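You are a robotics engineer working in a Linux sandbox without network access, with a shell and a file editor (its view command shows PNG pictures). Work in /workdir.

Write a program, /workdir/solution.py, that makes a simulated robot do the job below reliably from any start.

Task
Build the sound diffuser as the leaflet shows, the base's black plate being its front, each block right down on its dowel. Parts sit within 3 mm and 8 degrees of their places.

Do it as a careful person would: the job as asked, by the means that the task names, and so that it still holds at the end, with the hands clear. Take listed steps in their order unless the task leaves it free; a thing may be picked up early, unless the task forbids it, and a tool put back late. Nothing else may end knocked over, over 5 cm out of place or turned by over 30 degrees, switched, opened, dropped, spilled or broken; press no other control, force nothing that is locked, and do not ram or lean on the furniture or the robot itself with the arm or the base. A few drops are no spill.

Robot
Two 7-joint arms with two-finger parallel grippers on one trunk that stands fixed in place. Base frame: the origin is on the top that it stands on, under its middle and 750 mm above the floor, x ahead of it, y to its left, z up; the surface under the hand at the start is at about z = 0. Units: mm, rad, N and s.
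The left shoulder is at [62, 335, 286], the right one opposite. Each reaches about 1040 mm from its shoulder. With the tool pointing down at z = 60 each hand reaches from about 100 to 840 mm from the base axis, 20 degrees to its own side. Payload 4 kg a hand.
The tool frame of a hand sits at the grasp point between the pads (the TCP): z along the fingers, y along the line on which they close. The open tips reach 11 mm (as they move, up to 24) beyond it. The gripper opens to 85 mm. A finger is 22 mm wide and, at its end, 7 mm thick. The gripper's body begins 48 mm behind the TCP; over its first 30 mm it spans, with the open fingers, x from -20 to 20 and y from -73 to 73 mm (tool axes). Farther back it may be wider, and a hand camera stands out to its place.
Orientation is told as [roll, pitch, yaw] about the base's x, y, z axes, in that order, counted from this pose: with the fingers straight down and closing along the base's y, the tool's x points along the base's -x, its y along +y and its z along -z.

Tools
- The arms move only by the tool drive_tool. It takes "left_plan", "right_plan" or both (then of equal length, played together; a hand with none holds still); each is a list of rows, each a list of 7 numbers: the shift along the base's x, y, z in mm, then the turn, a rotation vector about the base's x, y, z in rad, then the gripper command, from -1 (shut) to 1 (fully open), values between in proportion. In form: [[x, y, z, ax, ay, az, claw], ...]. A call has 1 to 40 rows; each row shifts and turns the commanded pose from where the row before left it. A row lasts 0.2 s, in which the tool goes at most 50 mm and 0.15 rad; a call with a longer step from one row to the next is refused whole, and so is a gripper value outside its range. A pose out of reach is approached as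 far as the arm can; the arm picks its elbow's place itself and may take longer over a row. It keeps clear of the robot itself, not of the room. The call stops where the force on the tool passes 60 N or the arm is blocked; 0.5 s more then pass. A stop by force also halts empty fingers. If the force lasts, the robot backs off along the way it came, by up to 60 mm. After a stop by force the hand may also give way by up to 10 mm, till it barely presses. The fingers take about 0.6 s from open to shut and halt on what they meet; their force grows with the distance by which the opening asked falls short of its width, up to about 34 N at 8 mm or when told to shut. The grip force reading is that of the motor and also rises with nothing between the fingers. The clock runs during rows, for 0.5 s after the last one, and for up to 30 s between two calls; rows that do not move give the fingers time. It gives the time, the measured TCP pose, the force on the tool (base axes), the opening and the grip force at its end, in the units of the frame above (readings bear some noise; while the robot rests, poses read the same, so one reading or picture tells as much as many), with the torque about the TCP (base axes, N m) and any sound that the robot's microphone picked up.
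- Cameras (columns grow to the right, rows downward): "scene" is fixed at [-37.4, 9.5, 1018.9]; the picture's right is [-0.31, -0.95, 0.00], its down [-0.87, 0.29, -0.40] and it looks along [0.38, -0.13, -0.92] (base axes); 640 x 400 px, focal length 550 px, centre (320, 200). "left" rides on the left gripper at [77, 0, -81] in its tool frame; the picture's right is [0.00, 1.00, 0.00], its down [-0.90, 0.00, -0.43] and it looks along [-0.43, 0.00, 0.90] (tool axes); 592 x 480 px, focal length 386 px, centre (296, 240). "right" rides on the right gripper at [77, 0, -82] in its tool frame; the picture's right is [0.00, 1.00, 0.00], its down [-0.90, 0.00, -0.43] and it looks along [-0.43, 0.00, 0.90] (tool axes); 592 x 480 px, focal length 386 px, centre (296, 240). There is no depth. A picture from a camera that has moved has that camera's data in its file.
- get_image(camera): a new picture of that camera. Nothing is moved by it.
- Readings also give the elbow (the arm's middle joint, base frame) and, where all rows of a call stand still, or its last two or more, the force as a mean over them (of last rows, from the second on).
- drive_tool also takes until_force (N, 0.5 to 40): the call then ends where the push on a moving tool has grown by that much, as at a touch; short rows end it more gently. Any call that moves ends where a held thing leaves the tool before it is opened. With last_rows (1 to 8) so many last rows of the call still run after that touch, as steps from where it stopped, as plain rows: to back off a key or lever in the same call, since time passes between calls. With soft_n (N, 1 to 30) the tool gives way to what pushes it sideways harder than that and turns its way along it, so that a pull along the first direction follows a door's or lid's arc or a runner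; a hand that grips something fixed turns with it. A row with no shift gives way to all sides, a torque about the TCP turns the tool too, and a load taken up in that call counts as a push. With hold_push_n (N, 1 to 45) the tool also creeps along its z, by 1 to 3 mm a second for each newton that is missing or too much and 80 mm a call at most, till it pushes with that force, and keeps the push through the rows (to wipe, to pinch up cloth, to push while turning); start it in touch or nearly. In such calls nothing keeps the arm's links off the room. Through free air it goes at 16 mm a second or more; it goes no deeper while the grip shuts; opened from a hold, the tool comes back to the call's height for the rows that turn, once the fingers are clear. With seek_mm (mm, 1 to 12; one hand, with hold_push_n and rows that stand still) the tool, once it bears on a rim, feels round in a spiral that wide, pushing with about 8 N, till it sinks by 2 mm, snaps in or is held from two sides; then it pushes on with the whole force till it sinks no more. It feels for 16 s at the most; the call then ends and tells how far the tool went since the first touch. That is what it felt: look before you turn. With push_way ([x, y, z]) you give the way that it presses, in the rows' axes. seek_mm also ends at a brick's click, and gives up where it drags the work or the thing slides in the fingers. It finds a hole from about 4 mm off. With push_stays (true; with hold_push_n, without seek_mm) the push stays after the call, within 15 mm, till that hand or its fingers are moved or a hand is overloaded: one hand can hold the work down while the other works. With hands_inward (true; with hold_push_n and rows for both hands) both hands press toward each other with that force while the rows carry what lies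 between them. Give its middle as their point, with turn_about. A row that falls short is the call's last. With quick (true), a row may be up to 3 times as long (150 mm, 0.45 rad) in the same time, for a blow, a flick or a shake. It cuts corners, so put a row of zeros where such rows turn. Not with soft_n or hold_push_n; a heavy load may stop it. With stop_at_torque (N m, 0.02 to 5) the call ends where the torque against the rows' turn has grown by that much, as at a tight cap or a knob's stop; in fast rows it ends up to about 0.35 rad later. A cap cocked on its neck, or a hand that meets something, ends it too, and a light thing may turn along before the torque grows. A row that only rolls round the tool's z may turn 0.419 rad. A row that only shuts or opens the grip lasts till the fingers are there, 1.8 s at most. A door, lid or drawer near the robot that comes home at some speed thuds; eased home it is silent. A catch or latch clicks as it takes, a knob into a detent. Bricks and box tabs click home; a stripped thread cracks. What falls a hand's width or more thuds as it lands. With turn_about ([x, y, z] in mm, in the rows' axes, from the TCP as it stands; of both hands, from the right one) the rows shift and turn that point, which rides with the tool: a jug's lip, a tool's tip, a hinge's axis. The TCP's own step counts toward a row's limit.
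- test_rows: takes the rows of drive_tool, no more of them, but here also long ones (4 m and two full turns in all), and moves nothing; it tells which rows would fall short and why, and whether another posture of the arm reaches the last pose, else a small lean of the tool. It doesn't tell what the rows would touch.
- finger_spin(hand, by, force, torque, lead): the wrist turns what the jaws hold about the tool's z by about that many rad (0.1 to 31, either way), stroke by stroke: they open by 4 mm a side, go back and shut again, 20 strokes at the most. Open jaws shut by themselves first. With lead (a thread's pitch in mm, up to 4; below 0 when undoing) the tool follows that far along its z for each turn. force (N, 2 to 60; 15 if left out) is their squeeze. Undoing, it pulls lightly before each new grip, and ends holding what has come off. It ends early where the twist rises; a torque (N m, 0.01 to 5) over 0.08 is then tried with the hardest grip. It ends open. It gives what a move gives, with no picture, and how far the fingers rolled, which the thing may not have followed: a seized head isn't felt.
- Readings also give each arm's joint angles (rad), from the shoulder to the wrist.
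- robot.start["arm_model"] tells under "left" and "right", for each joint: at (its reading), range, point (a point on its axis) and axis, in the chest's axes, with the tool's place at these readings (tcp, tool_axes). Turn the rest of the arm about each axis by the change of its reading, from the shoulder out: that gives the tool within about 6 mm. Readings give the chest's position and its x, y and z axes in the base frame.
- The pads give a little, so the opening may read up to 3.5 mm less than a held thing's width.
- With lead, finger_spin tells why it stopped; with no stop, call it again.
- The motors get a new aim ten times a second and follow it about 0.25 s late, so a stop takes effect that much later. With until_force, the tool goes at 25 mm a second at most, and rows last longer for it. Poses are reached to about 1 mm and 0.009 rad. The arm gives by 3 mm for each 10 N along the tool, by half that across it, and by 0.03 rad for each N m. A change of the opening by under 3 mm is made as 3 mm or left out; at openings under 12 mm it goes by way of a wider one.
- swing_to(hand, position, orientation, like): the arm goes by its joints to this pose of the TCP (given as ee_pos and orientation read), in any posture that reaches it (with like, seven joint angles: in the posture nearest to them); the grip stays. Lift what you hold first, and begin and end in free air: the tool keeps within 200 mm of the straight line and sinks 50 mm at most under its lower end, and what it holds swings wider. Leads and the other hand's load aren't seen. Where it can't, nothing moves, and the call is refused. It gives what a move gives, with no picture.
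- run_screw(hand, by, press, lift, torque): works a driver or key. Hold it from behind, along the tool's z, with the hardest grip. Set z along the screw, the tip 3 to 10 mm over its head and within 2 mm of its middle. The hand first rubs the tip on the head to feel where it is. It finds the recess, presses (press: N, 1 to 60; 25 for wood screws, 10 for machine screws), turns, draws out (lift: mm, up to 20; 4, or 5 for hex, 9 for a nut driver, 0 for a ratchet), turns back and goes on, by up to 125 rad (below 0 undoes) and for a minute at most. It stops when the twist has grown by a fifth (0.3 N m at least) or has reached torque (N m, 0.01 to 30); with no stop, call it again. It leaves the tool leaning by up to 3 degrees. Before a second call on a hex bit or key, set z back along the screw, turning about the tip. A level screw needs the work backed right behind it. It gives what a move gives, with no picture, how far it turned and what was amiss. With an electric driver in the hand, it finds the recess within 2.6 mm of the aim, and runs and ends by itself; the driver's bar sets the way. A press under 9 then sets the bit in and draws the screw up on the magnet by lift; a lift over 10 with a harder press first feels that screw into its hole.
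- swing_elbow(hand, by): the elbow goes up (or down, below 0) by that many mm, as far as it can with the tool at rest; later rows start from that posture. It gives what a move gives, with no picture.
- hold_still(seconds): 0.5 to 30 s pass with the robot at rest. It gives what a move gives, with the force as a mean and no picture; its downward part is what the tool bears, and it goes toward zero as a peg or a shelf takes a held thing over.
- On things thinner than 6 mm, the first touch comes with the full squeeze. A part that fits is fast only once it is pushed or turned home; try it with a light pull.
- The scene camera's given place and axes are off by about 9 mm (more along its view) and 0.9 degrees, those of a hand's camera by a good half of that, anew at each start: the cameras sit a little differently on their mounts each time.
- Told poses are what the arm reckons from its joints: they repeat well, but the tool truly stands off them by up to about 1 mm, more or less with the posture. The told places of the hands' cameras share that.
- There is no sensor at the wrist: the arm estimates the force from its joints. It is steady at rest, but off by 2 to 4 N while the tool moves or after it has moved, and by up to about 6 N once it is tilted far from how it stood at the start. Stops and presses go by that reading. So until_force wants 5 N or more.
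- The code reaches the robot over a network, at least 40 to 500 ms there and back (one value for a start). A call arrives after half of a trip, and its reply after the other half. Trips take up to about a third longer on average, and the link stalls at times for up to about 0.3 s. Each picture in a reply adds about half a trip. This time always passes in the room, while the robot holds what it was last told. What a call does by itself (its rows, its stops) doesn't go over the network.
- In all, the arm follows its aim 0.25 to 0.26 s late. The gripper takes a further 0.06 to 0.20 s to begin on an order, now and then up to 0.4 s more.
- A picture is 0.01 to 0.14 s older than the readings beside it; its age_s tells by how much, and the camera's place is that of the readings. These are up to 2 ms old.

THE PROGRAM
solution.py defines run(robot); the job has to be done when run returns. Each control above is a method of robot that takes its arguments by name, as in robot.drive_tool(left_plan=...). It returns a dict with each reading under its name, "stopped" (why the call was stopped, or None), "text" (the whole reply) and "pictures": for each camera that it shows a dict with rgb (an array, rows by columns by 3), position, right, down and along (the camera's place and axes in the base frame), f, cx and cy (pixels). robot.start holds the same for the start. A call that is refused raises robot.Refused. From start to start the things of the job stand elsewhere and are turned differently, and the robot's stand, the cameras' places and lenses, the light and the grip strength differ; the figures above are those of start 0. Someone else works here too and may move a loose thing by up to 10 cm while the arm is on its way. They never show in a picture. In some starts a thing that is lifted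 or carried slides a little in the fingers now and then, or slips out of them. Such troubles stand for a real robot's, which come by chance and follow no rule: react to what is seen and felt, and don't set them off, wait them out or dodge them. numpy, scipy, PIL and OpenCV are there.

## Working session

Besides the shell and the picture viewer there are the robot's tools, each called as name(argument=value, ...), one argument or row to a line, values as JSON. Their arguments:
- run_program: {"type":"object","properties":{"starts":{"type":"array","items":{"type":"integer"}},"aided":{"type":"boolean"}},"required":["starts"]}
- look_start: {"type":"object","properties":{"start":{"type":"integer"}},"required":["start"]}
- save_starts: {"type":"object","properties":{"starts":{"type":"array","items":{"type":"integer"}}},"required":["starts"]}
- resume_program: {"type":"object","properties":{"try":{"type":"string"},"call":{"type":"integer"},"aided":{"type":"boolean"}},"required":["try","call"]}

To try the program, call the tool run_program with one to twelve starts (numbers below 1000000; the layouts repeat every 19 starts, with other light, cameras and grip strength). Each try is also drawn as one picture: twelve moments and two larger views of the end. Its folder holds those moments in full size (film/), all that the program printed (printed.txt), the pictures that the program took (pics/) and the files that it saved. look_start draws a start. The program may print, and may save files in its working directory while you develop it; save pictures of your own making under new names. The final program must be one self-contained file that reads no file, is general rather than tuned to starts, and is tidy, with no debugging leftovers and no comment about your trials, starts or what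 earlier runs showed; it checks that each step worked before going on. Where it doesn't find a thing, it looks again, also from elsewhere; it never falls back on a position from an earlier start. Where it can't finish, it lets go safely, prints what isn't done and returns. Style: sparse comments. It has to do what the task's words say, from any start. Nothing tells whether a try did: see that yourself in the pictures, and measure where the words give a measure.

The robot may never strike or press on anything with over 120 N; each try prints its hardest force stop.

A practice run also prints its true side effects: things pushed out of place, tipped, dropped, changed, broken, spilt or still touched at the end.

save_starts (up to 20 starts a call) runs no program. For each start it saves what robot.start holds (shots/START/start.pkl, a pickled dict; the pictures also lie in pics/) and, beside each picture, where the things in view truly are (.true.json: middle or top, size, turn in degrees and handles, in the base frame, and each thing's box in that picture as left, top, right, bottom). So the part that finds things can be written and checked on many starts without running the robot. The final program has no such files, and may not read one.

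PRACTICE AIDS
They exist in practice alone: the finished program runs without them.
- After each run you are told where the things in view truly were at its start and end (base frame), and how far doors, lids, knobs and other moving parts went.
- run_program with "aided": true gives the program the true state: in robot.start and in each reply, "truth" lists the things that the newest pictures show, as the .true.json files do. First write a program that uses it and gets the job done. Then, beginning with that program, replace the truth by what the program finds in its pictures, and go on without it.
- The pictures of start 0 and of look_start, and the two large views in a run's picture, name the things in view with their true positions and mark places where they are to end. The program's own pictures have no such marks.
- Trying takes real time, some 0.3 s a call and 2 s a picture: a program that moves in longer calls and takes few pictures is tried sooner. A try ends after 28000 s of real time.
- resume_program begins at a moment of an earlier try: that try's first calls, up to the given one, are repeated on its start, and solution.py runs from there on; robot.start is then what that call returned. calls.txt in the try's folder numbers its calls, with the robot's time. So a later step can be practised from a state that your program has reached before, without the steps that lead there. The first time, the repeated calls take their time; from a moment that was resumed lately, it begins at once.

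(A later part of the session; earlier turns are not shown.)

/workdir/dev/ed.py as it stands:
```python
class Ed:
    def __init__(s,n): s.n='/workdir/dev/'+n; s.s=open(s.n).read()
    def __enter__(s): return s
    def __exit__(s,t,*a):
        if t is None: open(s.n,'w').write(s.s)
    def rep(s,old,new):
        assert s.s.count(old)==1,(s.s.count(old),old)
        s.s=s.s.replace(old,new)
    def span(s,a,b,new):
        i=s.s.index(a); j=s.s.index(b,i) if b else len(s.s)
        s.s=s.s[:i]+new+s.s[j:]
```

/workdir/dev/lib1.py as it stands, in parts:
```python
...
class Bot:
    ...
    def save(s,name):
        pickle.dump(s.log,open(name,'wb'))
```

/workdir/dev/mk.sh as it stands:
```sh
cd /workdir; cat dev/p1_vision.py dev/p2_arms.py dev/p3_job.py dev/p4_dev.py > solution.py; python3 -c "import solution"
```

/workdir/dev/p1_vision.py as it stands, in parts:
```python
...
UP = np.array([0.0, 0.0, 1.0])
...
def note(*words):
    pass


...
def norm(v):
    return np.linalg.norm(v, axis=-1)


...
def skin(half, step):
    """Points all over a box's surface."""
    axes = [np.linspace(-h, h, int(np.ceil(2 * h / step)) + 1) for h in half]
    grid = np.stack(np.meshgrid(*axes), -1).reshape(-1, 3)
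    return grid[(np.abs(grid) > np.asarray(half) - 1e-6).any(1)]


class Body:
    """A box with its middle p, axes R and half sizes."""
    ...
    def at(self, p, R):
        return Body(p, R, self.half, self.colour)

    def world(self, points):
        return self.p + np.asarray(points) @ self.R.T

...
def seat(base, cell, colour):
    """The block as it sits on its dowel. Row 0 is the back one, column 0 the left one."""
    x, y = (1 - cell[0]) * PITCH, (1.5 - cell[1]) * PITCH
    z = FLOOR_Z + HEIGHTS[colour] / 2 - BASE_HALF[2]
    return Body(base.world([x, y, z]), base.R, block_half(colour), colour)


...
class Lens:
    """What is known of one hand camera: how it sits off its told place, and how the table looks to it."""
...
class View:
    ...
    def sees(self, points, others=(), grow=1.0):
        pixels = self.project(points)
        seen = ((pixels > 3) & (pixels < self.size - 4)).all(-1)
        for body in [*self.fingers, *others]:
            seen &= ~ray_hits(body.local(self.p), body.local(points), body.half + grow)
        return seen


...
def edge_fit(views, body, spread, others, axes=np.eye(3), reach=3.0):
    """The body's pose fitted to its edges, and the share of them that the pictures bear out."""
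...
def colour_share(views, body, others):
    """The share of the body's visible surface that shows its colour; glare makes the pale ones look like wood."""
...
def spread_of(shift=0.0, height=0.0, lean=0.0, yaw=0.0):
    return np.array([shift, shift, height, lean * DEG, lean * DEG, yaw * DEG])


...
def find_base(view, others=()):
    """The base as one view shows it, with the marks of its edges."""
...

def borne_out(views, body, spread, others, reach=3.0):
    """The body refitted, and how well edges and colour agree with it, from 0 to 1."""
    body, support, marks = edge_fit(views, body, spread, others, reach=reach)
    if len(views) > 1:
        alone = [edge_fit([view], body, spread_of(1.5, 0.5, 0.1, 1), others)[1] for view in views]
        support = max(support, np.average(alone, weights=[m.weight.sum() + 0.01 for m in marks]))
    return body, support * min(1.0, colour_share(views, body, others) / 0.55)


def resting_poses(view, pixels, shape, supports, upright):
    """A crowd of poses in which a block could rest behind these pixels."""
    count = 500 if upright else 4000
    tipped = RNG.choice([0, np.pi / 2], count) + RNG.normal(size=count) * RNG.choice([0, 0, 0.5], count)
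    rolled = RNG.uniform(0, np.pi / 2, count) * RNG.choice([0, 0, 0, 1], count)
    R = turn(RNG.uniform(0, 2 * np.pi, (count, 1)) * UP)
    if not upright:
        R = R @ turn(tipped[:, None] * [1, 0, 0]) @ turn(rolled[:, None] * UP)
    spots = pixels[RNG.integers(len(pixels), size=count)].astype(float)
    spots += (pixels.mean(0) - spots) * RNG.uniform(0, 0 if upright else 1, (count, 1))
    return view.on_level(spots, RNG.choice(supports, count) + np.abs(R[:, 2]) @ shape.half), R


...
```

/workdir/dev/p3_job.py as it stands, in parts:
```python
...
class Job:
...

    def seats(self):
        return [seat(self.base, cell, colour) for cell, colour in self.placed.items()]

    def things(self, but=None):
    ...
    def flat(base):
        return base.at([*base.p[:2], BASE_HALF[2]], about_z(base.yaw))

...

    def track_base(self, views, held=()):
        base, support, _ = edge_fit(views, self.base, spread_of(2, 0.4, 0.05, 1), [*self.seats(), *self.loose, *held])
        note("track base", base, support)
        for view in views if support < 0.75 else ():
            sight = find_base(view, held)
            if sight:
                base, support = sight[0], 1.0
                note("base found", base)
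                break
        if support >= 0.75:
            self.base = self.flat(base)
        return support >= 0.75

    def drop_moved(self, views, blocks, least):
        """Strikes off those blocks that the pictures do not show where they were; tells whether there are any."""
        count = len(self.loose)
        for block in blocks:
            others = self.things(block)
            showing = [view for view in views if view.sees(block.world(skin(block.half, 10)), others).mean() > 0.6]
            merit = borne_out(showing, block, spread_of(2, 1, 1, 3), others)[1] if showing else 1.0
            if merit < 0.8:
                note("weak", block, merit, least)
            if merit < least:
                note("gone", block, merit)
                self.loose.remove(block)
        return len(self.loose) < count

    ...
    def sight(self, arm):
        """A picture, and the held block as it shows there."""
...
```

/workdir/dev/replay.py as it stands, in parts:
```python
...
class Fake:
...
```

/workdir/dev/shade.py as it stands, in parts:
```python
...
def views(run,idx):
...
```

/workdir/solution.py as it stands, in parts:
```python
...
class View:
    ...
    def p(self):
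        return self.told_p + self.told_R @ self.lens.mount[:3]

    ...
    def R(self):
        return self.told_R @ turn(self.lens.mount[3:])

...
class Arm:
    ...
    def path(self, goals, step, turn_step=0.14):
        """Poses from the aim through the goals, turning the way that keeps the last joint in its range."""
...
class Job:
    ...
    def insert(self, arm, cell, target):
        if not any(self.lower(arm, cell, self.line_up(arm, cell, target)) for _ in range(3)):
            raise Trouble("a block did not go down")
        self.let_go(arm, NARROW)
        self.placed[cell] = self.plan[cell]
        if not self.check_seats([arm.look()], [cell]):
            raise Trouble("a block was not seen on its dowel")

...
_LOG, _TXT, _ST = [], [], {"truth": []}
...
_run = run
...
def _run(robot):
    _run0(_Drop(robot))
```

```bash
cd /workdir && sed -n '/^\[335\]/,/^\[455\]/p' runs/016_start9/notes.txt | cut -c1-200; echo; sed -n '/^\[150\]/,/^\[200\]/p' runs/016_start4/notes.txt | cut -c1-200;  sed -n '/^\[400\]/,/^\[460\]/p' runs/016_start4/notes.txt | cut -c1-200
```

```text
[335] INJECT 13 4 4 [365.10 -285.70 251.40]
[336] TROUBLE a block slipped out of the fingers
[354] track base <wood [ 270.8 -113.2   17.2] yaw -1.1 lean 0.0 err [ 1.  -1.2  0.2] 0.9 t0> 0.74
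[354] base found <wood [ 236.2 -131.3   13.7] yaw 88.1 lean 0.0 err [-32.8 -20.1  -3.3] 0.1 t0>
[354]   candidate True <blue [ 363.8 -287.1   56.8] yaw 1.6 lean 0.2 err [ 0.8 -0.1  0.8] -0.4 t0> 3.56 0.99 4
[354]   hole 1 1.99 0.99
[354]   hole -1 0.45 None
[354] enter <blue [ 363.8 -287.1   56.8] yaw 1.6 lean 0.2 err [ 0.8 -0.1  0.8] -0.4 t0> -1 0
[355] move left <blue [373.7 240.2  58. ] yaw 88.4 lean 0.0 err [-0.3  0.2  2. ] 0.4 t0> to [ 256.17 -131.96   80.  ] cost 2.86 178.36 88.14 0.03 0.00 58.00 False
[357] confirm <blue [374.2 239.5  57.1] yaw 88.7 lean 0.2 err [ 0.2 -0.5  1.1] 0.7 t0> [ 0.51 -0.71 -0.97] 0.99
[357]   hole 1 2.11 0.98
[357]   hole -1 0.45 None
[360] confirm <blue [374.5 239.2  56.8] yaw 89.2 lean 0.2 err [ 0.5 -0.8  0.8] 1.2 t0> [ 0.25 -0.31 -0.23] 0.94
[361] gripped 38.10
[362] STOP drive_tool stopped in row 4 (left hand): the held thing left the tool; the commanded pose is now the measured one [[374.70 239.30 250.90]] 
[362] TROUBLE a block slipped out of the fingers
[375] tucked left [-0.5  0.7  0. ] [-0.09  0.06  0.43  1.74 -0.03  1.35  0.52]
[383] track base <wood [ 237.6 -129.8   17.1] yaw 88.3 lean 0.0 err [-31.4 -18.6   0.1] 0.3 t0> 0.38
[387] tucked left [-0.1 -1.  -0.2] [ 0.02  0.08 -0.75  1.89 -0.23  0.96  0.92]
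[394] tucked left [-0.5 -0.5 -0.1] [-0.05  0.06  0.47  1.75 -0.03  1.35  0.53]
[400] track base <wood [ 237.5 -129.8   16.7] yaw 87.9 lean 0.0 err [-31.5 -18.6  -0.3] -0.1 t0> 0.47
[413] track base <wood [ 237.5 -131.    16.3] yaw 87.8 lean 0.0 err [-31.6 -19.8  -0.7] -0.2 t0> 0.50
[413] base found <wood [ 269.5 -114.2    4.7] yaw -1.7 lean 0.6 err [ -0.4  -2.2 -12.3] 0.3 t0>
[413]   candidate True <blue [379.3 251.8  56.8] yaw 95.5 lean 0.1 err [ 0.3 -0.2  0.8] -0.5 t0> 4.76 0.98 6
[413]   hole 1 2.07 1.00
[413]   hole -1 0.45 None
[413] enter <blue [379.3 251.8  56.8] yaw 95.5 lean 0.1 err [ 0.3 -0.2  0.8] -0.5 t0> -1 0
[414] move left <blue [379.3 251.8  56.8] yaw 95.5 lean 0.1 err [ 0.3 -0.2  0.8] -0.5 t0> to [ 268.89 -134.24   80.  ] cost 3.04 -174.47 88.35 0.11 0.07 58.00 False
[416] confirm <blue [379.6 251.8  57.3] yaw 96.3 lean 0.2 err [ 0.6 -0.2  1.3] 0.3 t0> [0.33 0.02 0.52] 0.97
[416]   hole 1 2.09 0.97
[416]   hole -1 0.45 None
[419] confirm <blue [379.3 251.5  56.5] yaw 96.7 lean 0.2 err [ 0.3 -0.5  0.5] 0.7 t0> [-0.36 -0.31 -0.83] 0.96
[420] gripped 38.10
[423] sight [ 0.03 -0.86 -0.43] [ 0.39 -0.17  0.06] 1.00 <blue [ 270.8 -133.6  196.3] yaw -1.7 lean 0.3 err [ 0.8 -0.6  0.3] 0.3 t0>
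[423] track base <wood [ 270.3 -112.7   17. ] yaw -1.6 lean 0.0 err [ 0.5 -0.7 -0. ] 0.4 t0> 1.00
[423] shift 1.44 0.35
[425] sight [ 0.02 -0.04  0.56] [0.11 0.01 0.07] 1.00 <blue [ 270.  -132.7  172.3] yaw -1.8 lean 0.4 err [ 1.  -0.7  0.3] 0.2 t0>
[425] track base <wood [ 270.4 -112.6   16.8] yaw -1.7 lean 0.0 err [ 0.6 -0.6 -0.2] 0.3 t0> 1.00
[425] shift 0.21 0.38
[427] lowered (1, 2) True 0.94 [-0.4  0.8  0.9]
[430] track base <wood [ 270.1 -112.2   16.9] yaw -1.7 lean 0.0 err [ 0.3 -0.2 -0.1] 0.3 t0> 1.00
[430] seated (1, 2) [ 0.22 -0.16  0.45] 0.19 0.98 1
[434] move right <blue [ 363.8 -287.1   56.8] yaw 1.6 lean 0.2 err [ 0.8 -0.1  0.8] -0.4 t0> to [230.68 -91.03  80.  ] cost 3.17 -178.43 178.27 0.14 0.11 58.00 False
[436] confirm <blue [ 363.1 -287.    55.7] yaw 3.0 lean 0.1 err [ 0.1 -0.  -0.3] 1.0 t0> [-0.78  0.09 -1.13] 1.00
[436]   hole 1 2.20 0.95
[436]   hole -1 0.45 None
[439] confirm <blue [ 363.1 -287.3   56. ] yaw 3.0 lean 0.1 err [ 0.1 -0.3 -0. ] 1.0 t0> [-0.02 -0.31  0.29] 0.96
[440] gripped 38.10
[443] sight [0.81 0.17 0.  ] [-0.11 -0.15 -0.15] 0.97 <blue [231.2 -91.5 195.4] yaw -1.3 lean 0.2 err [-0.8 -0.5 -0.6] -0.3 t0>
[443] track base <wood [ 271.5 -111.6   17.2] yaw -1.5 lean 0.0 err [1.7 0.5 0.2] 0.5 t0> 1.00
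[443] shift 1.26 0.30
[445] sight [-0.2  -0.11  0.23] [-0.07  0.08 -0.16] 0.97 <blue [232.7 -91.3 192.5] yaw -1.8 lean 0.4 err [-0.3 -0.3 -0.5] 0.2 t0>
[445] track base <wood [ 271.2 -111.7   17.1] yaw -1.5 lean 0.0 err [1.4 0.3 0.1] 0.5 t0> 1.00
[445] shift 1.12 0.49
[447] sight [ 0.14  0.01 -0.13] [-0.02  0.03 -0.14] 0.95 <blue [231.6 -90.5 189.8] yaw -1.0 lean 0.2 err [-0.4 -0.5 -0.2] -0.0 t0>
[447] track base <wood [ 271.  -111.9   17.1] yaw -1.6 lean 0.0 err [1.2 0.1 0.1] 0.4 t0> 1.00
[447] shift 0.28 0.61
[449] lowered (2, 1) True 13.34 [ 0.3 -1.9  1.4]
[450] sight [-0.97 -0.11 -0.83] [ 0.12 -1.4  -0.1 ] 0.96 <blue [231.2 -90.1  94.6] yaw -1.5 lean 1.5 err [-0.8 -0.1  0.6] 0.5 t0>
[450] track base <wood [ 271.  -111.5   17. ] yaw -1.5 lean 0.0 err [1.2 0.5 0. ] 0.5 t0> 0.50
[450] off [-0.36  0.62 14.61]
[451] STOP drive_tool stopped in row 3 (right hand): it sank and bears again, or is held from two sides; the commanded pose is now the measured one [[230.20 -90.30 123.60]] 
[453] felt (2, 1) True 0.51 [ 1.  -1.6  1.7]
[456] track base <wood [ 271.4 -111.3   17. ] yaw -1.4 lean 0.0 err [ 1.6  0.7 -0. ] 0.6 t0> 1.00
[456] seated (2, 1) [-0.79 -0.27  0.49] 0.32 0.95 1
[484] tucked left [ 0.4 -0.4  0.2] [-0.08  0.06  0.44  1.74 -0.03  1.35  0.53]
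[490] tucked right [-0.27 -0.42 -0.02] [-0.23  0.05 -0.81  2.2  -0.39  0.74  1.25]
[494] tucked right [0.1 0.  0.2] [-0.05  0.06  0.47  1.74 -0.03  1.35  0.53]
[499] track base <wood [ 270.2 -112.4   17. ] yaw -1.8 lean 0.0 err [ 0.4 -0.4  0. ] 0.2 t0> 0.79
[499] final (0, 0) [0.3  0.27 0.13] 0.23 0.94 5
[499] final (0, 1) [ 0.71 -0.53  0.32] 0.28 0.97 2
[499] final (0, 2) [ 0.37  0.48 -0.06] 0.32 0.99 5
[499] final (0, 3) [-0.16 -0.35  0.36] 0.87 1.00 2
[499] final (1, 0) [-0.15  0.43 -0.49] 1.19 1.00 3
[499] final (1, 1) [0.1  0.13 0.23] 0.91 0.98 6
[499] final (1, 2) [ 0.23 -0.65  0.74] -0.17 0.97 6
[499] final (1, 3) [ 0.3  -0.45  2.84] -0.37 0.99 3
[499] final (2, 0) [ 0.52 -0.13  2.52] 0.64 0.92 4
[499] final (2, 1) [-0.24  0.01  0.45] 0.26 0.99 6
[499] final (2, 2) [-0.51  0.46  1.05] 0.66 1.00 2
[499] final (2, 3) [ 1.01 -0.07  0.82] 0.79 0.96 6

[150] INJECT 5 8 9 [308.30 -97.10 144.80]
[151] TROUBLE a block slipped out of the fingers
[157] tucked left [-0.1  0.4 -0.3] [ 0.    0.06  0.53  1.75 -0.03  1.34  0.53]
[166] tucked right [0.16 0.68 0.3 ] [ 0.25  0.09 -0.37  2.15  0.14  0.82 -0.71]
[178] track base <wood [ 267.1 -117.2   16.9] yaw -2.2 lean 0.0 err [-0.7  0.8 -0.1] -0.2 t0> 0.79
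[178]   candidate True <yellow [308.4 -98.7  37. ] yaw -7.2 lean 0.2 err [  0.4   0.3 -19. ] -1.2 t0> 3.05 0.63 5
[178]   candidate True <yellow [ 516.2 -176.9   30.8] yaw -18.5 lean 0.0 err [208.2 -77.9 -25.2] -12.5 t0> 0.14 0 1
[178]   candidate True <yellow [308.4 -98.7  37. ] yaw 83.0 lean 0.1 err [  0.4   0.3 -19. ] -1.0 t0> 3.03 0.61 5
[178]   candidate True <yellow [308.3 -98.7  38.5] yaw 82.9 lean 0.1 err [  0.3   0.3 -17.5] -1.1 t0> 3.05 0.64 5
[178]   candidate True <yellow [308.3 -98.7  34.6] yaw 172.6 lean 0.1 err [  0.3   0.3 -21.4] -1.4 t0> 2.92 0.61 5
[178]   candidate True <yellow [308.4 -98.7  35.7] yaw 172.6 lean 0.2 err [  0.4   0.3 -20.3] -1.4 t0> 2.97 0.64 5
[178]   candidate False <yellow [308.3 -98.7  55.6] yaw -96.6 lean 0.4 err [ 0.3  0.3 -0.4] -0.6 t0> 4.53 0.99 5
[190] tucked right [ 0.13 -0.89 -0.18] [ 0.24  0.05 -0.37  2.08  0.2   1.02 -1.61]
[199]   hole 1 1.69 0.98
[199]   hole -1 0.45 None
[199] closer <yellow [308.2 -98.4  55.2] yaw -95.3 lean 0.2 err [ 0.2  0.6 -0.8] 0.7 t0> 0.99 4
[199] enter <yellow [308.2 -98.4  55.2] yaw -95.3 lean 0.2 err [ 0.2  0.6 -0.8] 0.7 t0> -1 0
[201] tucked left [ 0.44 -0.35 -0.12] [ 0.17  0.07 -0.52  1.98  0.14  1.03 -0.95]
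[204] move right <yellow [239.  245.6  32.8] yaw -177.7 lean 0.1 err [0.  0.6 0.8] 0.3 t0> to [ 264.85 -177.16   56.  ] cost 4.19 -177.71 177.84 0.05 0.03 58.00 False
[207] confirm <yellow [239.7 245.3  32.9] yaw -178.0 lean 0.2 err [0.7 0.3 0.9] 0.0 t0> [ 0.68 -0.22  0.05] 1.00
[207]   hole 1 1.98 0.98
[207]   hole -1 0.45 None
[210] confirm <yellow [239.7 245.4  32.5] yaw -178.0 lean 0.2 err [0.7 0.4 0.5] 0.0 t0> [ 0.06  0.05 -0.35] 1.00
[211] gripped 38.00
[214] sight [-0.3  -0.02  0.55] [-0.1  -0.34  0.02] 1.00 <yellow [ 265.1 -178.7  169.4] yaw 178.0 lean 0.5 err [ 0.1  0.3 -0.6] 0.0 t0>
[214] track base <wood [ 268.2 -117.9   16.5] yaw -1.8 lean 0.0 err [ 0.4  0.1 -0.5] 0.2 t0> 1.00
[214] shift 1.49 0.56
[216] sight [0.   0.03 0.41] [-0.05  0.18  0.07] 1.00 <yellow [ 266.9 -177.7  100.2] yaw 178.0 lean 0.3 err [-0.1  0.3  0.2] -0.0 t0>
[216] track base <wood [ 268.1 -117.7   16.4] yaw -1.8 lean 0.0 err [ 0.3  0.3 -0.6] 0.2 t0> 1.00
[216] shift 0.68 0.36
[218] lowered (1, 3) True -0.25 [-0.6  2.   1.8]
[221] track base <wood [ 268.  -117.6   16.5] yaw -1.8 lean 0.0 err [ 0.2  0.4 -0.5] 0.2 t0> 1.00
[221] seated (1, 3) [-0.12  0.16  0.18] 0.25 1.00 1
[222] move right <yellow [ 281.4 -357.9   30.9] yaw -174.9 lean 0.1 err [ 0.4  0.1 -1.1] 0.1 t0> to [229.85 -56.41  56.  ] cost 6.98 95.13 178.23 14.00 14.12 58.00 False
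[224] confirm <yellow [ 281.4 -357.2   31.4] yaw -175.1 lean 0.2 err [ 0.4  0.8 -0.6] -0.1 t0> [-0.04  0.77  0.5 ] 1.00
[224]   hole 1 1.71 0.99
[224]   hole -1 0.45 None
[227] confirm <yellow [ 281.8 -357.1   31.8] yaw -174.7 lean 0.4 err [ 0.8  0.9 -0.2] 0.3 t0> [0.38 0.12 0.41] 0.92
[228] gripped 38.00
[231] sight [-0.37 -0.33 -0.25] [-0.11 -1.04  0.02] 1.00 <yellow [231.2 -57.4 170.6] yaw -91.9 lean 1.1 err [-0.8  0.6 -0.4] 0.1 t1>
[231] track base <wood [ 268.  -117.7   16.9] yaw -1.8 lean 0.0 err [ 0.2  0.4 -0.1] 0.2 t0> 1.00
[231] shift 1.62 1.11
[233] sight [ 0.66  0.29 -0.85] [-0.01  0.72 -0.01] 0.97 <yellow [230.2 -56.6 101.2] yaw -91.9 lean 0.6 err [0.2 0.4 0.2] 0.1 t1>
[233] track base <wood [ 268.2 -117.6   16.8] yaw -1.8 lean 0.0 err [ 0.4  0.4 -0.2] 0.2 t0> 1.00
[233] shift 0.18 0.63
[235] lowered (2, 0) True 0.86 [-3.   1.   2.4]
[238] track base <wood [ 268.1 -117.6   16.7] yaw -1.8 lean 0.0 err [ 0.3  0.4 -0.3] 0.2 t0> 1.00
[238] seated (2, 0) [ 0.01  0.41 -0.26] -0.66 1.00 1
[239] move right <red [309.9 173.1  45.2] yaw -176.4 lean 0.1 err [-0.1  0.1  1.2] 0.6 t0> to [ 307.44 -138.88   68.  ] cost 2.44 -176.44 -91.81 0.02 0.08 58.00 False
[241] confirm <red [310.2 173.3  43.7] yaw -177.0 lean 0.1 err [ 0.2  0.3 -0.3] 0.0 t0> [ 0.3   0.17 -1.49] 1.00
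[241]   hole 1 1.99 0.98
[241]   hole -1 0.45 None
[244] confirm <red [310.1 173.4  43.6] yaw -177.1 lean 0.1 err [ 0.1  0.4 -0.4] -0.1 t0> [-0.16  0.11 -0.14] 1.00
[245] gripped 38.00
[248] sight [-0.19 -0.09  0.48] [ 0.05 -0.07 -0.02] 1.00 <red [ 307.  -139.4  135.5] yaw -91.5 lean 0.5 err [-0.  -0.4 -0.5] -0.5 t0>
[248] track base <wood [ 268.  -117.5   16.6] yaw -1.8 lean 0.0 err [ 0.2  0.6 -0.4] 0.2 t0> 1.00
[248] shift 0.82 0.55
[250] lowered (0, 2) True 54.75 [-1.3  0.3 -0.7]
[251] sight [-0.04 -0.05  0.15] [-0.12 -0.07 -0.  ] 1.00 <red [ 307.8 -138.7  122.6] yaw -91.6 lean 0.1 err [ 0.8 -0.7 -0.4] -0.6 t0>
[251] track base <wood [ 268.2 -117.4   16.4] yaw -1.7 lean 0.0 err [ 0.4  0.6 -0.6] 0.3 t0> 1.00
[251] off [ 0.2  -0.07 54.59]
[254] sight [ 0.01 -0.13 -1.2 ] [-0.    0.25 -0.01] 1.00 <red [ 307.6 -138.8  136.7] yaw -91.6 lean 0.5 err [ 0.6 -0.8 -1.3] -0.6 t1>
[254] track base <wood [ 268.1 -117.4   16.6] yaw -1.7 lean 0.0 err [ 0.3  0.6 -0.4] 0.3 t0> 1.00
[254] shift 0.20 0.54
[256] lowered (0, 2) True -0.62 [-1.2 -0.3 -1. ]
[259] track base <wood [ 268.1 -117.4   16.5] yaw -1.8 lean 0.0 err [ 0.3  0.6 -0.5] 0.2 t0> 1.00
[259] seated (0, 2) [-0.16 -0.1  -0.51] 0.34 1.00 1
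[260] move right <red [309.8 245.1  45.2] yaw 3.2 lean 0.1 err [-0.2  0.1  1.2] 0.2 t0> to [268.7  -97.43  68.  ] cost 1.77 -176.84 178.25 0.10 0.02 58.00 False
[262] confirm <red [310.1 245.2  44. ] yaw 2.7 lean 0.1 err [ 0.1  0.2 -0. ] -0.3 t0> [ 0.28  0.12 -1.19] 1.00
[262]   hole 1 1.99 0.98
[262]   hole -1 0.45 None
[265] confirm <red [310.3 245.2  44.1] yaw 3.1 lean 0.1 err [0.3 0.2 0.1] 0.1 t0> [ 0.17 -0.03  0.09] 0.90
[266] gripped 38.00
[269] sight [-0.08 -0.86  0.66] [-0.17  0.11  0.1 ] 1.00 <red [267.8 -96.8 180.6] yaw -1.7 lean 0.0 err [-0.2  0.2 -0.4] 0.3 t0>
[269] track base <wood [ 268.3 -117.5   16.8] yaw -1.7 lean 0.0 err [ 0.5  0.5 -0.2] 0.3 t0> 1.00
[269] shift 1.33 0.05
[271] sight [-0.09  0.71 -0.34] [0.04 0.02 0.14] 0.98 <red [269.2 -97.6 159.5] yaw -1.9 lean 0.1 err [ 0.2  0.4 -0.5] 0.1 t0>
[271] track base <wood [ 268.1 -117.6   16.7] yaw -1.8 lean 0.0 err [ 0.3  0.4 -0.3] 0.2 t0> 0.98
[271] shift 0.43 0.08
[273] lowered (1, 1) True -1.24 [-0.2  0.7  1.3]
[276] track base <wood [ 268.3 -117.8   16.7] yaw -1.8 lean 0.0 err [ 0.5  0.2 -0.3] 0.2 t0> 0.99
[276] seated (1, 1) [-0.11  0.26  0.85] -0.79 1.00 1
[277] move right <red [ 272.3 -285.8   44.7] yaw 5.8 lean 0.2 err [0.3 0.2 0.7] -0.2 t0> to [ 226.42 -176.52   68.  ] cost 2.83 -174.15 178.23 7.00 6.94 58.00 False
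[279] confirm <red [ 272.4 -286.2   43.9] yaw 6.1 lean 0.2 err [ 0.4 -0.2 -0.1] 0.1 t0> [ 0.17 -0.42 -0.78] 1.00
[279]   hole 1 1.91 0.99
[279]   hole -1 0.45 None
[282] hidden
[283] gripped 38.00
[286] sight [0.42 0.06 1.03] [ 0.05  1.35 -0.03] 1.00 <red [ 227.3 -177.1  180.8] yaw -1.4 lean 1.2 err [ 0.3 -0.1 -1.2] -0.4 t0>
[286] track base <wood [ 268.7 -117.9   16.6] yaw -1.9 lean 0.0 err [ 0.9  0.1 -0.4] 0.1 t0> 1.00
[286] shift 0.77 1.34
[288] sight [-0.52 -0.03 -0.81] [-0.04 -0.91 -0.03] 1.00 <red [ 226.2 -176.3  136.7] yaw -1.8 lean 0.6 err [ 0.2 -0.3 -0.3] 0.2 t1>
[288] track base <wood [ 268.1 -117.7   16.7] yaw -1.9 lean 0.0 err [ 0.3  0.3 -0.3] 0.1 t0> 1.00
[288] shift 0.08 0.63
[290] lowered (2, 3) True -0.50 [-0.3  1.2  0.9]
[293] track base <wood [ 268.7 -117.4   17. ] yaw -1.8 lean 0.0 err [ 0.9  0.6 -0. ] 0.2 t0> 1.00
[293] seated (2, 3) [-0.41 -0.02 -0.26] -0.06 1.00 1
[294] move right <blue [ 342.6 -277.3   56.1] yaw 94.5 lean 0.2 err [-0.4 -0.3  0.1] 0.5 t0> to [310.59 -58.75  80.  ] cost 0.80 -175.47 -91.84 0.19 0.08 58.00 False
[296] confirm <blue [ 342.8 -277.2   55.5] yaw 94.0 lean 0.1 err [-0.2 -0.2 -0.5] -0.0 t0> [ 0.19  0.13 -0.54] 0.99
[296]   hole 1 2.09 1.00
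[296]   hole -1 0.45 None
[299] confirm <blue [ 342.8 -277.2   55.7] yaw 94.4 lean 0.1 err [-0.2 -0.2 -0.3] 0.4 t0> [-0.02  0.05  0.19] 1.00
[300] gripped 38.00
[303] sight [0.06 0.11 0.32] [0.19 0.03 0.14] 0.98 <blue [311.3 -57.9 171.3] yaw 177.8 lean 0.1 err [ 0.3  0.1 -0.7] 0.8 t0>
[303] track base <wood [ 268.2 -117.5   16.8] yaw -1.8 lean 0.0 err [ 0.4  0.5 -0.2] 0.2 t0> 1.00
[303] shift 1.59 0.49
[305] sight [ 0.08 -0.15  0.24] [-0.07 -0.12  0.11] 0.98 <blue [309.5 -59.6 168. ] yaw 178.0 lean 0.4 err [ 0.5 -0.6 -1. ] 1.0 t0>
[305] track base <wood [ 268.1 -117.4   16.8] yaw -1.8 lean 0.0 err [ 0.3  0.6 -0.2] 0.2 t0> 1.00
[305] shift 1.03 0.45
[307] sight [ 0.22 -0.19 -0.1 ] [0.02 0.05 0.11] 0.98 <blue [310.4 -58.3 165.8] yaw 178.4 lean 0.1 err [ 0.4 -0.3 -0.2] 0.4 t0>
[307] track base <wood [ 268.3 -117.6   16.8] yaw -1.8 lean 0.0 err [ 0.5  0.5 -0.2] 0.2 t0> 1.00
[307] shift 0.59 0.17
[309] lowered (0, 0) True -0.85 [-1.3  2.4  1.1]
[312] track base <wood [ 268.1 -117.6   16.6] yaw -1.8 lean 0.0 err [ 0.3  0.5 -0.4] 0.2 t0> 0.99
[312] seated (0, 0) [-0.23  0.03 -0.23] -0.45 0.94 1
[313] move right <blue [380.7 172.7  56.4] yaw 88.9 lean 0.3 err [-0.3 -0.3  0.4] -1.1 t0> to [ 267.52 -137.55   80.  ] cost 2.87 -91.08 -91.75 0.20 0.18 58.00 False
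[315] confirm <blue [381.6 172.8  55.4] yaw 89.4 lean 0.2 err [ 0.6 -0.2 -0.6] -0.6 t0> [ 0.84  0.15 -0.97] 1.00
[315]   hole 1 2.00 0.98
[315]   hole -1 0.45 None
[318] confirm <blue [381.3 172.9  55.7] yaw 90.0 lean 0.4 err [ 0.3 -0.1 -0.3] 0.0 t0> [-0.28  0.01  0.26] 1.00
[319] gripped 38.00
[322] sight [ 0.24 -0.44  0.43] [0.29 0.11 0.05] 1.00 <blue [ 266.9 -137.1  194.5] yaw 88.2 lean 0.3 err [ 0.9 -0.1 -0.5] 0.2 t0>
[322] track base <wood [ 268.2 -117.5   16.6] yaw -1.7 lean 0.0 err [ 0.4  0.5 -0.4] 0.3 t0> 1.00
[322] shift 0.89 0.28
[324] sight [ 0.07  0.5  -0.01] [-0.07  0.41  0.05] 1.00 <blue [ 267.5 -137.7  170.8] yaw 88.3 lean 0.4 err [ 0.5  0.3 -1.2] 0.3 t0>
[324] track base <wood [ 268.3 -117.5   16.9] yaw -1.8 lean 0.0 err [ 0.5  0.5 -0.1] 0.2 t0> 1.00
[324] shift 0.30 0.43
[326] lowered (1, 2) True -2.03 [-2.6  0.3  0.3]
[329] track base <wood [ 268.3 -117.5   16.9] yaw -1.8 lean 0.0 err [ 0.5  0.5 -0.1] 0.2 t0> 1.00
[329] seated (1, 2) [ 0.2  -0.17  0.04] -0.25 1.00 1
[330] move right <blue [381.3 244.9  55.7] yaw 89.7 lean 0.2 err [ 0.3 -0.1 -0.3] -0.3 t0> to [228.99 -96.24  80.  ] cost 1.95 179.69 178.20 0.09 0.19 58.00 False
[332] confirm <blue [381.4 245.1  56.4] yaw 90.5 lean 0.3 err [0.4 0.1 0.4] 0.5 t0> [0.07 0.2  0.63] 0.97
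[332]   hole 1 2.07 0.98
[332]   hole -1 0.45 None
[335] confirm <blue [381.8 245.1  56.4] yaw 90.4 lean 0.3 err [0.8 0.1 0.4] 0.4 t0> [ 0.34 -0.01  0.05] 0.96
[336] gripped 38.00
[338] INJECT 13 4 4 [381.60 245.50 241.50]
[339] TROUBLE a block slipped out of the fingers
[360] track base <wood [ 267.3 -117.5   17.1] yaw -2.0 lean 0.0 err [-0.5  0.6  0.1] -0.0 t0> 1.00
[360]   candidate True <blue [381.6 241.9  56.1] yaw -90.4 lean 0.1 err [ 0.6 -0.1  0.1] -0.4 t0> 3.68 1.00 4
[360]   hole 1 2.02 1.00
[360]   hole -1 0.45 None
[360] enter <blue [381.6 241.9  56.1] yaw -90.4 lean 0.1 err [ 0.6 -0.1  0.1] -0.4 t0> -1 0
[361] move left <blue [381.6 241.9  56.1] yaw -90.4 lean 0.1 err [ 0.6 -0.1  0.1] -0.4 t0> to [228.   -96.04  80.  ] cost 2.11 179.58 177.96 0.12 0.07 58.00 False
[363] confirm <blue [380.8 241.8  56.3] yaw -90.4 lean 0.4 err [-0.2 -0.2  0.3] -0.4 t0> [-0.73 -0.14  0.21] 0.97
[363]   hole 1 2.23 0.98
[363]   hole -1 0.45 None
[366] confirm <blue [381.  241.7  56.7] yaw -89.7 lean 0.4 err [-0.  -0.3  0.7] 0.3 t0> [ 0.17 -0.08  0.39] 0.93
[367] gripped 38.00
[370] sight [-0.36 -1.33  0.62] [ 0.22 -0.24  0.11] 0.98 <blue [227.8 -94.3 195.9] yaw -92.1 lean 0.4 err [-1.2  0.7 -0.1] 0.9 t1>
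[370] track base <wood [ 267.1 -117.2   17.1] yaw -2.2 lean 0.0 err [-0.7  0.9  0.1] -0.2 t0> 1.00
[370] shift 1.33 0.42
[372] sight [-0.09  0.56 -0.15] [0.13 0.04 0.16] 0.98 <blue [228.4 -95.7 193.6] yaw -92.3 lean 0.4 err [-0.6  0.3  0.6] 0.7 t1>
[372] track base <wood [ 267.2 -117.2   17.1] yaw -2.3 lean 0.0 err [-0.6  0.8  0.1] -0.3 t0> 1.00
[372] shift 0.41 0.41
[374] lowered (2, 1) True 1.14 [0.7 0.4 2.8]
[377] track base <wood [ 267.2 -117.2   17. ] yaw -2.1 lean 0.0 err [-0.6  0.8  0. ] -0.1 t0> 1.00
[377] seated (2, 1) [0.1  0.1  0.66] -0.93 1.00 1
[384] tucked left [ 0.5  0.  -0.2] [-0.01  0.06  0.51  1.75 -0.03  1.34  0.52]
[390] tucked right [-0.21  0.06 -0.62] [-0.04  0.07 -0.27  2.17 -0.37  1.04  2.05]
[403] tucked left [-0.1 -0.2  0.2] [ 0.05  0.06  0.58  1.75 -0.03  1.34  0.53]
[415] track base <wood [ 267.3 -117.4   16.9] yaw -2.1 lean 0.0 err [-0.5  0.7 -0.1] -0.1 t0> 0.94
[415] final (0, 0) [ 0.13  0.55 -0.38] -0.00 0.98 5
[415] final (0, 1) [-0.05  0.42  1.01] -2.45 1.00 2
[415] final (0, 2) [-0.48  0.58  0.64] 0.45 0.99 5
[415] final (0, 3) [-0.35  0.2   1.01] 0.27 1.00 2
[415] final (1, 0) [-0.01  0.3   0.73] 0.06 1.00 3
[415] final (1, 1) [0.53 0.25 0.18] -1.24 0.98 6
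[415] final (1, 2) [0.05 0.04 0.84] -0.19 0.97 6
[415] final (1, 3) [-0.19  0.49  0.87] 0.32 1.00 3
[415] final (2, 0) [-0.12  0.37  6.88] -0.19 0.89 3
[415] final (2, 1) [ 0.95 -0.16  0.81] -0.86 0.97 6
[415] final (2, 2) [ 0.43 -0.22  1.96] -0.32 0.95 2
[415] final (2, 3) [-0.01  0.    0.48] -0.48 0.92 6
[415] TROUBLE a block was not seen on its dowel
[418] tucked left [0.44 0.32 0.31] [ 0.23  0.11 -0.64  2.06 -0.11  0.72  0.56]
[430] tucked right [ 0.67 -0.51  0.31] [ 0.24  0.11 -0.6   2.15  0.21  0.84 -0.96]
[442] track base <wood [ 267.  -117.2   16.9] yaw -2.1 lean 0.0 err [-0.8  0.8 -0.1] -0.1 t0> 0.77
[442]   candidate True <yellow [229.3 -55.4  34.9] yaw -2.8 lean 0.1 err [ -0.7   0.6 -21.1] -0.8 t0> 1.76 0.65 5
[442]   candidate True <yellow [229.2 -55.2  37.5] yaw 176.7 lean 0.1 err [ -0.8   0.8 -18.5] -1.3 t0> 1.83 0.62 5
[442]   candidate True <yellow [227.1 -56.8  33.6] yaw 79.1 lean 0.0 err [ -2.9  -0.8 -22.4] -8.9 t0> 1.60 0.49 5
[442]   candidate True <yellow [228.8 -56.2  35.1] yaw 85.9 lean 0.1 err [ -1.2  -0.2 -20.9] -2.1 t0> 1.75 0.63 5
[442]   candidate True <yellow [229.3 -55.3  33.9] yaw -3.7 lean 0.1 err [ -0.7   0.7 -22.1] -1.7 t0> 1.64 0.53 5
[442]   candidate False <yellow [228.8 -54.2  56.2] yaw -1.8 lean 3.6 err [-1.2  1.8  0.2] 0.2 t0> 2.85 0.84 5
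[457] tucked right [0.73 0.04 0.15] [ 0.26  0.14 -0.92  2.17  0.31  0.74 -0.75]
[464]   hole 1 1.70 0.99
[464]   hole -1 0.45 None
[464] closer <yellow [230.1 -55.7  56.5] yaw -2.3 lean 0.5 err [0.1 0.3 0.5] -0.3 t0> 0.95 4
[464] enter <yellow [230.1 -55.7  56.5] yaw -2.3 lean 0.5 err [0.1 0.3 0.5] -0.3 t0> -1 0
[487] tucked left [-0.1   0.89 -0.51] [ 0.07 -0.05 -0.14  2.03 -0.19  1.12  1.37]
[500] track base <wood [ 267.3 -117.4   17. ] yaw -2.1 lean 0.0 err [-0.5  0.6  0. ] -0.1 t0> 0.96
[500] final (0, 0) [ 0.07  0.71 -0.45] -0.34 0.98 5
[500] final (0, 1) [1.84 0.33 1.  ] -1.19 0.76 1
[500] final (0, 2) [-0.46  0.45  0.47] 0.60 0.99 5
[500] final (0, 3) [-0.25  0.01  0.83] 0.20 1.00 2
[500] final (1, 0) [0.05 0.36 0.55] -0.13 1.00 3
[500] final (1, 1) [0.62 0.21 0.13] -0.96 0.99 6
[500] final (1, 2) [0.17 0.01 0.62] -0.29 0.97 6
[500] final (1, 3) [-0.01  0.32  0.52] 0.06 1.00 3
[500] final (2, 0) [-0.01  0.3   1.75] -0.28 0.99 3
[500] final (2, 1) [ 0.87 -0.19  0.71] -0.73 0.98 6
[500] final (2, 2) [-0.33 -0.31 -0.57] 0.07 0.93 2
[500] final (2, 3) [ 0.05 -0.05  0.4 ] -0.42 0.95 6
```

```bash
cd /workdir && nproc && cat > dev/harvest.py <<'EOF'
import sys,pickle,glob,importlib.util,time; sys.path.insert(0,'dev')
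import numpy as np
from replay import Fake,End
from multiprocessing import Pool
def one(d):
    spec=importlib.util.spec_from_file_location('S',d+'/solution.py'); S=importlib.util.module_from_spec(spec); spec.loader.exec_module(S)
    run=d[5:]; F=Fake(run); out=[]
    vi=S.View.__init__
    def init(s,picture,lens,tool,width):
        vi(s,picture,lens,tool,width); s.raw=(picture,lens,tool,width); s.truth=F.pic.get('truth')
    S.View.__init__=init
    B=lambda b:(b.p.copy(),b.R.copy(),b.half,b.colour)
    def state(j,views,**k):
        return dict(run=run,i=F.i,views=[(v.raw[0],v.lens.mount.copy(),v.lens.table,v.raw[2],v.raw[3]) for v in views],truth=views[-1].truth,base=B(j.base),placed=dict(j.placed),loose=[B(b) for b in j.loose],**k)
    tb,cs=S.Job.track_base,S.Job.check_seats
    def track(j,views,held=()):
        if len(views)>1 or len(j.placed)>8: out.append(state(j,views,kind='track',held=[B(b) for b in held]))
        return tb(j,views,held)
    def check(j,views,cells):
        out.append(state(j,views,kind='seat',cells=list(cells)))
        return cs(j,views,cells)
    S.Job.track_base,S.Job.check_seats=track,check
    try: S._run(F)
    except End as e: print('end',e)
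    print(run,F.i,len(F.L),len(out))
    return out
if __name__=='__main__':
    with Pool(4) as p: R=p.map(one,sorted(glob.glob(f'runs/{sys.argv[1]}_start*')))
    pickle.dump(sum(R,[]),open('dev/states.pkl','wb'))
EOF
time python3 dev/harvest.py 016; ls -la dev/states.pkl
```

```text
2
016_start1 395 395 27
016_start4 504 504 30
016_start2 419 419 24
016_start6 457 457 27
016_start3 506 506 30
016_start9 503 503 31
016_start0 438 438 26
016_start8 552 552 27
-rw-r--r-- 1 agent agent 300124575 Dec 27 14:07 dev/states.pkl
real	1m23.055s
user	2m36.642s
sys	0m7.223s
```

```bash
cd /workdir && cat > /tmp/e2.py <<'EOF'
import sys; sys.path.insert(0,'/workdir/dev')
from ed import Ed
with Ed('p1_vision.py') as e:
    e.span("def borne_out(","def resting_poses",'''def joint_fit(views, body, spread, others, reach=3.0):
    """The body refitted and the share of its edges that show, allowing the views to disagree a little."""
    body, support, marks = edge_fit(views, body, spread, others, reach=reach)
    if len(views) > 1:
        alone = [edge_fit([view], body, spread_of(1.5, 0.5, 0.1, 1), others)[1] for view in views]
        support = max(support, np.average(alone, weights=[m.weight.sum() + 0.01 for m in marks]))
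    return body, support


def borne_out(views, body, spread, others, reach=3.0):
    """The body refitted, and how well edges and colour agree with it, from 0 to 1."""
    body, support = joint_fit(views, body, spread, others, reach)
    return body, support * min(1.0, colour_share(views, body, others) / 0.55)


''')
with Ed('p3_job.py') as e:
    e.rep('''    def seats(self):
        return [seat(self.base, cell, colour) for cell, colour in self.placed.items()]
''','''    def seats(self, base=None):
        return [seat(base or self.base, cell, colour) for cell, colour in self.placed.items()]
''')
    e.span("    def track_base(self","    def drop_moved",'''    def track_base(self, views, held=()):
        """Refits the base, or finds it anew where it has been moved; tells whether it is seen."""
        def refit(base):
            return joint_fit(views, self.flat(base), spread_of(2, 0.4, 0.05, 1), [*self.seats(base), *self.loose, *held])

        base, support = refit(self.base)
        note("track base", base, support)
        if support < 0.75:
            fits = [refit(sight[0]) for sight in (find_base(view, held) for view in views) if sight]
            base, support = max([(base, support), *fits], key=lambda fit: fit[1])
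            note("base found", base, support)
        if support >= 0.75:
            self.base = self.flat(base)
        return support >= 0.75

''')
EOF
python3 /tmp/e2.py && sh dev/mk.sh && cat > dev/t10.py <<'EOF'
import sys,pickle; sys.path.insert(0,'.')
import numpy as np, solution as S
from solution import *
def load(st):
    j=S.Job.__new__(S.Job); j.base=Body(*st['base']); j.placed=dict(st['placed']); j.loose=[Body(*b) for b in st['loose']]; j.leaflet=None
    V=[]
    for pic,mount,table,tool,width in st['views']:
        l=Lens(); l.mount=mount; l.table=table; V.append(View(pic,l,tool,width))
    S._ST['truth']=st['truth']
    return j,V
if __name__=='__main__':
  for st in pickle.load(open('dev/states.pkl','rb')):
    if st['kind']=='track':
        j,V=load(st); S._TXT.clear(); j.track_base(V,[Body(*b) for b in st['held']])
        if len(V)>1 or float(S._TXT[0].split()[-1])<0.95: print(st['run'],st['i'],len(V),len(j.placed),' | '.join(t[t.index('err'):] for t in S._TXT))
EOF
python3 dev/t10.py
```

```text
016_start0 85 4 0 err [-0.1  1.   0.2] -0.2 t0> 1.00
016_start0 199 5 5 err [-0.1  1.   0.2] -0.2 t0> 1.00
016_start0 292 5 8 err [-0.   1.   0.1] -0.2 t0> 1.00
016_start0 325 5 8 err [0.1 1.1 0.2] -0.2 t0> 1.00
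016_start0 435 6 12 err [0.2 0.9 0.1] -0.2 t0> 1.00
016_start1 98 5 1 err [-0.  -1.3  0.6] -0.0 t0> 0.98
016_start1 116 2 1 err [-0.2 -1.1  0.7] -0.0 t0> 1.00
016_start1 225 5 5 err [ 0.  -0.9  0.2] -0.3 t0> 1.00
016_start1 390 6 12 err [ 0.  -1.1  0.1] -0.1 t0> 1.00
016_start2 141 5 3 err [0.2 0.3 0.5] 0.2 t0> 1.00
016_start2 284 5 9 err [ 0.5  0.2 -0.1] 0.2 t0> 0.94
016_start2 322 5 9 err [ 0.7  0.6 -0.4] 0.5 t0> 0.92
016_start2 416 6 12 err [ 0.3  0.6 -0. ] 0.4 t0> 1.00
016_start3 84 5 0 err [ 0.7 -0.7  0.6] -0.1 t0> 1.00
016_start3 185 5 4 err [ 0.8 -0.7  0.6] -0.1 t0> 1.00
016_start3 218 5 4 err [ 0.7 -0.5  0.6] -0.1 t0> 1.00
016_start3 299 2 7 err [ 1.1 -0.6  0.1] -0.1 t0> 1.00
016_start3 376 5 9 err [ 1.1 -0.4 -0. ] -0.1 t0> 1.00
016_start3 442 5 11 err [ 0.8 -0.5 -0. ] -0.0 t0> 1.00
016_start3 501 6 12 err [ 0.9 -0.5  0.4] -0.1 t0> 1.00
016_start4 120 5 2 err [-0.3  0.7 -0.1] 0.1 t0> 1.00
016_start4 178 5 3 err [-0.7  0.8 -0.1] -0.2 t0> 0.97
016_start4 360 5 11 err [-0.5  0.6  0.1] -0.0 t0> 1.00
016_start4 415 6 12 err [-0.5  0.7 -0.1] -0.1 t0> 1.00
016_start4 442 5 11 err [-0.8  0.8 -0.1] -0.1 t0> 0.91
016_start4 500 6 12 err [-0.5  0.6  0. ] -0.1 t0> 1.00
016_start6 149 2 4 err [-0.6 -0.3  0.1] -0.6 t0> 1.00
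016_start6 219 5 6 err [-0.   0.3  0.1] -0.2 t0> 1.00
016_start6 234 5 6 err [-0.4 -0.  -0. ] -0.7 t0> 1.00
016_start6 299 5 7 err [-0.7 -0.1  0.1] -0.6 t0> 1.00
016_start6 454 6 12 err [-0.4 -0.3 -0.1] -0.6 t0> 1.00
016_start8 180 5 5 err [ 0.9 -1.2  0.8] 0.1 t0> 1.00
016_start8 233 5 6 err [ 1.  -0.9  0.6] 0.1 t0> 1.00
016_start8 323 5 9 err [ 0.9 -0.9  0.5] 0.1 t0> 0.99
016_start8 365 5 9 err [ 1.  -0.8  0.9] 0.0 t0> 0.96
016_start8 452 4 11 err [ 1.1 -1.   0.7] 0.1 t0> 1.00
016_start8 548 6 12 err [ 1.  -1.2  0.6] 0.2 t0> 1.00
016_start9 98 4 0 err [ 0.6 -0.1 -0.2] 0.4 t0> 0.97
016_start9 354 5 10 err [ 1.  -1.2  0.2] 0.9 t0> 0.90
016_start9 383 5 10 err [-31.4 -18.6   0.1] 0.3 t0> 0.38 | err [-31.4 -18.6   0.1] 0.3 t0> 0.38
016_start9 400 5 10 err [-31.5 -18.6  -0.3] -0.1 t0> 0.54 | err [0.6 0.1 0.3] 0.4 t0> 0.99
016_start9 413 5 10 err [-31.6 -19.8  -0.7] -0.2 t0> 0.60 | err [ 0.4 -0.7 -0.2] 0.4 t0> 0.97
016_start9 450 1 11 err [1.2 0.5 0. ] 0.5 t0> 0.50 | err [1.2 0.5 0. ] 0.5 t0> 0.50
016_start9 499 6 12 err [ 0.4 -0.4  0. ] 0.2 t0> 1.00
```

```bash
cd /workdir && cat > dev/t11.py <<'EOF'
import sys,pickle; sys.path.insert(0,'.'); sys.path.insert(0,'dev')
from t10 import *
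rows=[]
for st in pickle.load(open('dev/states.pkl','rb')):
    if st['kind']=='seat':
        j,V=load(st); j.track_base(V)
        seats=dict(zip(j.placed,j.seats()))
        for cell in st['cells']:
            t=seats[cell]; others=[o for o in [j.base,*seats.values(),*j.loose] if o is not t]
            top=t.world(skin(t.half,10)*[1,1,0]+t.half*UP)
            sh=[v for v in V if v.sees(top,others).mean()>0.6] or V
            r=[len(V)]
            for dz in (0,-13,13):
                for zs in (3,0.4):
                    b,m=borne_out(sh,t.at(t.p+dz*UP,t.R),spread_of(1.5,zs,0.5,2),others)
                    r+=[b.p[2]-t.p[2]-dz,norm((b.p-t.p)[:2]),m]
            rows.append(r)
R=np.array(rows); np.save('/tmp/R.npy',R)
for n in (1,6):
    Q=R[R[:,0]==n]; print('views',n,len(Q))
    for k,name in enumerate(['true z3','true z.4','low z3','low z.4','high z3','high z.4']):
        q=Q[:,1+3*k:4+3*k]; print(name,'dz',np.percentile(q[:,0],[0,5,50,95,100]),'xy',np.percentile(q[:,1],[0,50,95,100]),'merit',np.percentile(q[:,2],[0,5,50,95,100]))
    print('true - high',np.percentile(Q[:,6]-Q[:,18],[0,1,5,50]),'true - low',np.percentile(Q[:,6]-Q[:,12],[0,1,5,50]))
EOF
python3 dev/t11.py
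```

```text
views 1 94
true z3 dz [-0.98 -0.52  0.43  1.12  1.57] xy [0.04 0.31 0.66 0.91] merit [0.88 0.95 1.   1.   1.  ]
true z.4 dz [-0.36 -0.19  0.12  0.36  0.46] xy [0.05 0.31 0.66 1.11] merit [0.84 0.93 1.   1.   1.  ]
low z3 dz [-2.22 -0.92  5.42 12.79 13.41] xy [0.06 2.28 4.34 5.82] merit [0.25 0.29 0.5  0.97 1.  ]
low z.4 dz [-0.13 -0.09  0.03  0.09  0.22] xy [0.03 1.27 3.39 3.81] merit [0.31 0.39 0.53 0.66 0.72]
high z3 dz [-11.95 -11.1   -4.71   1.36   2.75] xy [0.04 0.67 1.39 2.28] merit [0.42 0.47 0.62 0.82 0.97]
high z.4 dz [-0.36 -0.3  -0.07  0.14  0.23] xy [0.15 0.98 2.06 2.55] merit [0.3  0.35 0.51 0.67 0.72]
true - high [0.24 0.26 0.3  0.48] true - low [0.19 0.24 0.31 0.47]
views 6 108
true z3 dz [-1.15 -0.59  0.48  2.49  6.88] xy [0.01 0.41 1.04 1.96] merit [0.76 0.92 0.98 1.   1.  ]
true z.4 dz [-0.27 -0.11  0.08  0.57  0.75] xy [0.05 0.39 1.11 2.12] merit [0.74 0.92 0.98 1.   1.  ]
low z3 dz [-0.07  4.24 12.11 13.67 15.11] xy [0.07 0.51 1.74 2.26] merit [0.57 0.72 0.98 1.   1.  ]
low z.4 dz [-0.05 -0.02  0.14  0.48  0.59] xy [0.04 0.86 3.25 3.56] merit [0.5  0.53 0.64 0.77 0.9 ]
high z3 dz [-13.29 -12.95 -11.57  -3.03  -1.13] xy [0.06 0.48 1.59 2.81] merit [0.63 0.73 0.97 1.   1.  ]
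high z.4 dz [-0.62 -0.48 -0.16  0.01  0.1 ] xy [0.06 0.91 2.12 2.96] merit [0.61 0.63 0.75 1.   1.  ]
true - high [-0.26 -0.16 -0.02  0.23] true - low [0.07 0.1  0.18 0.34]
```

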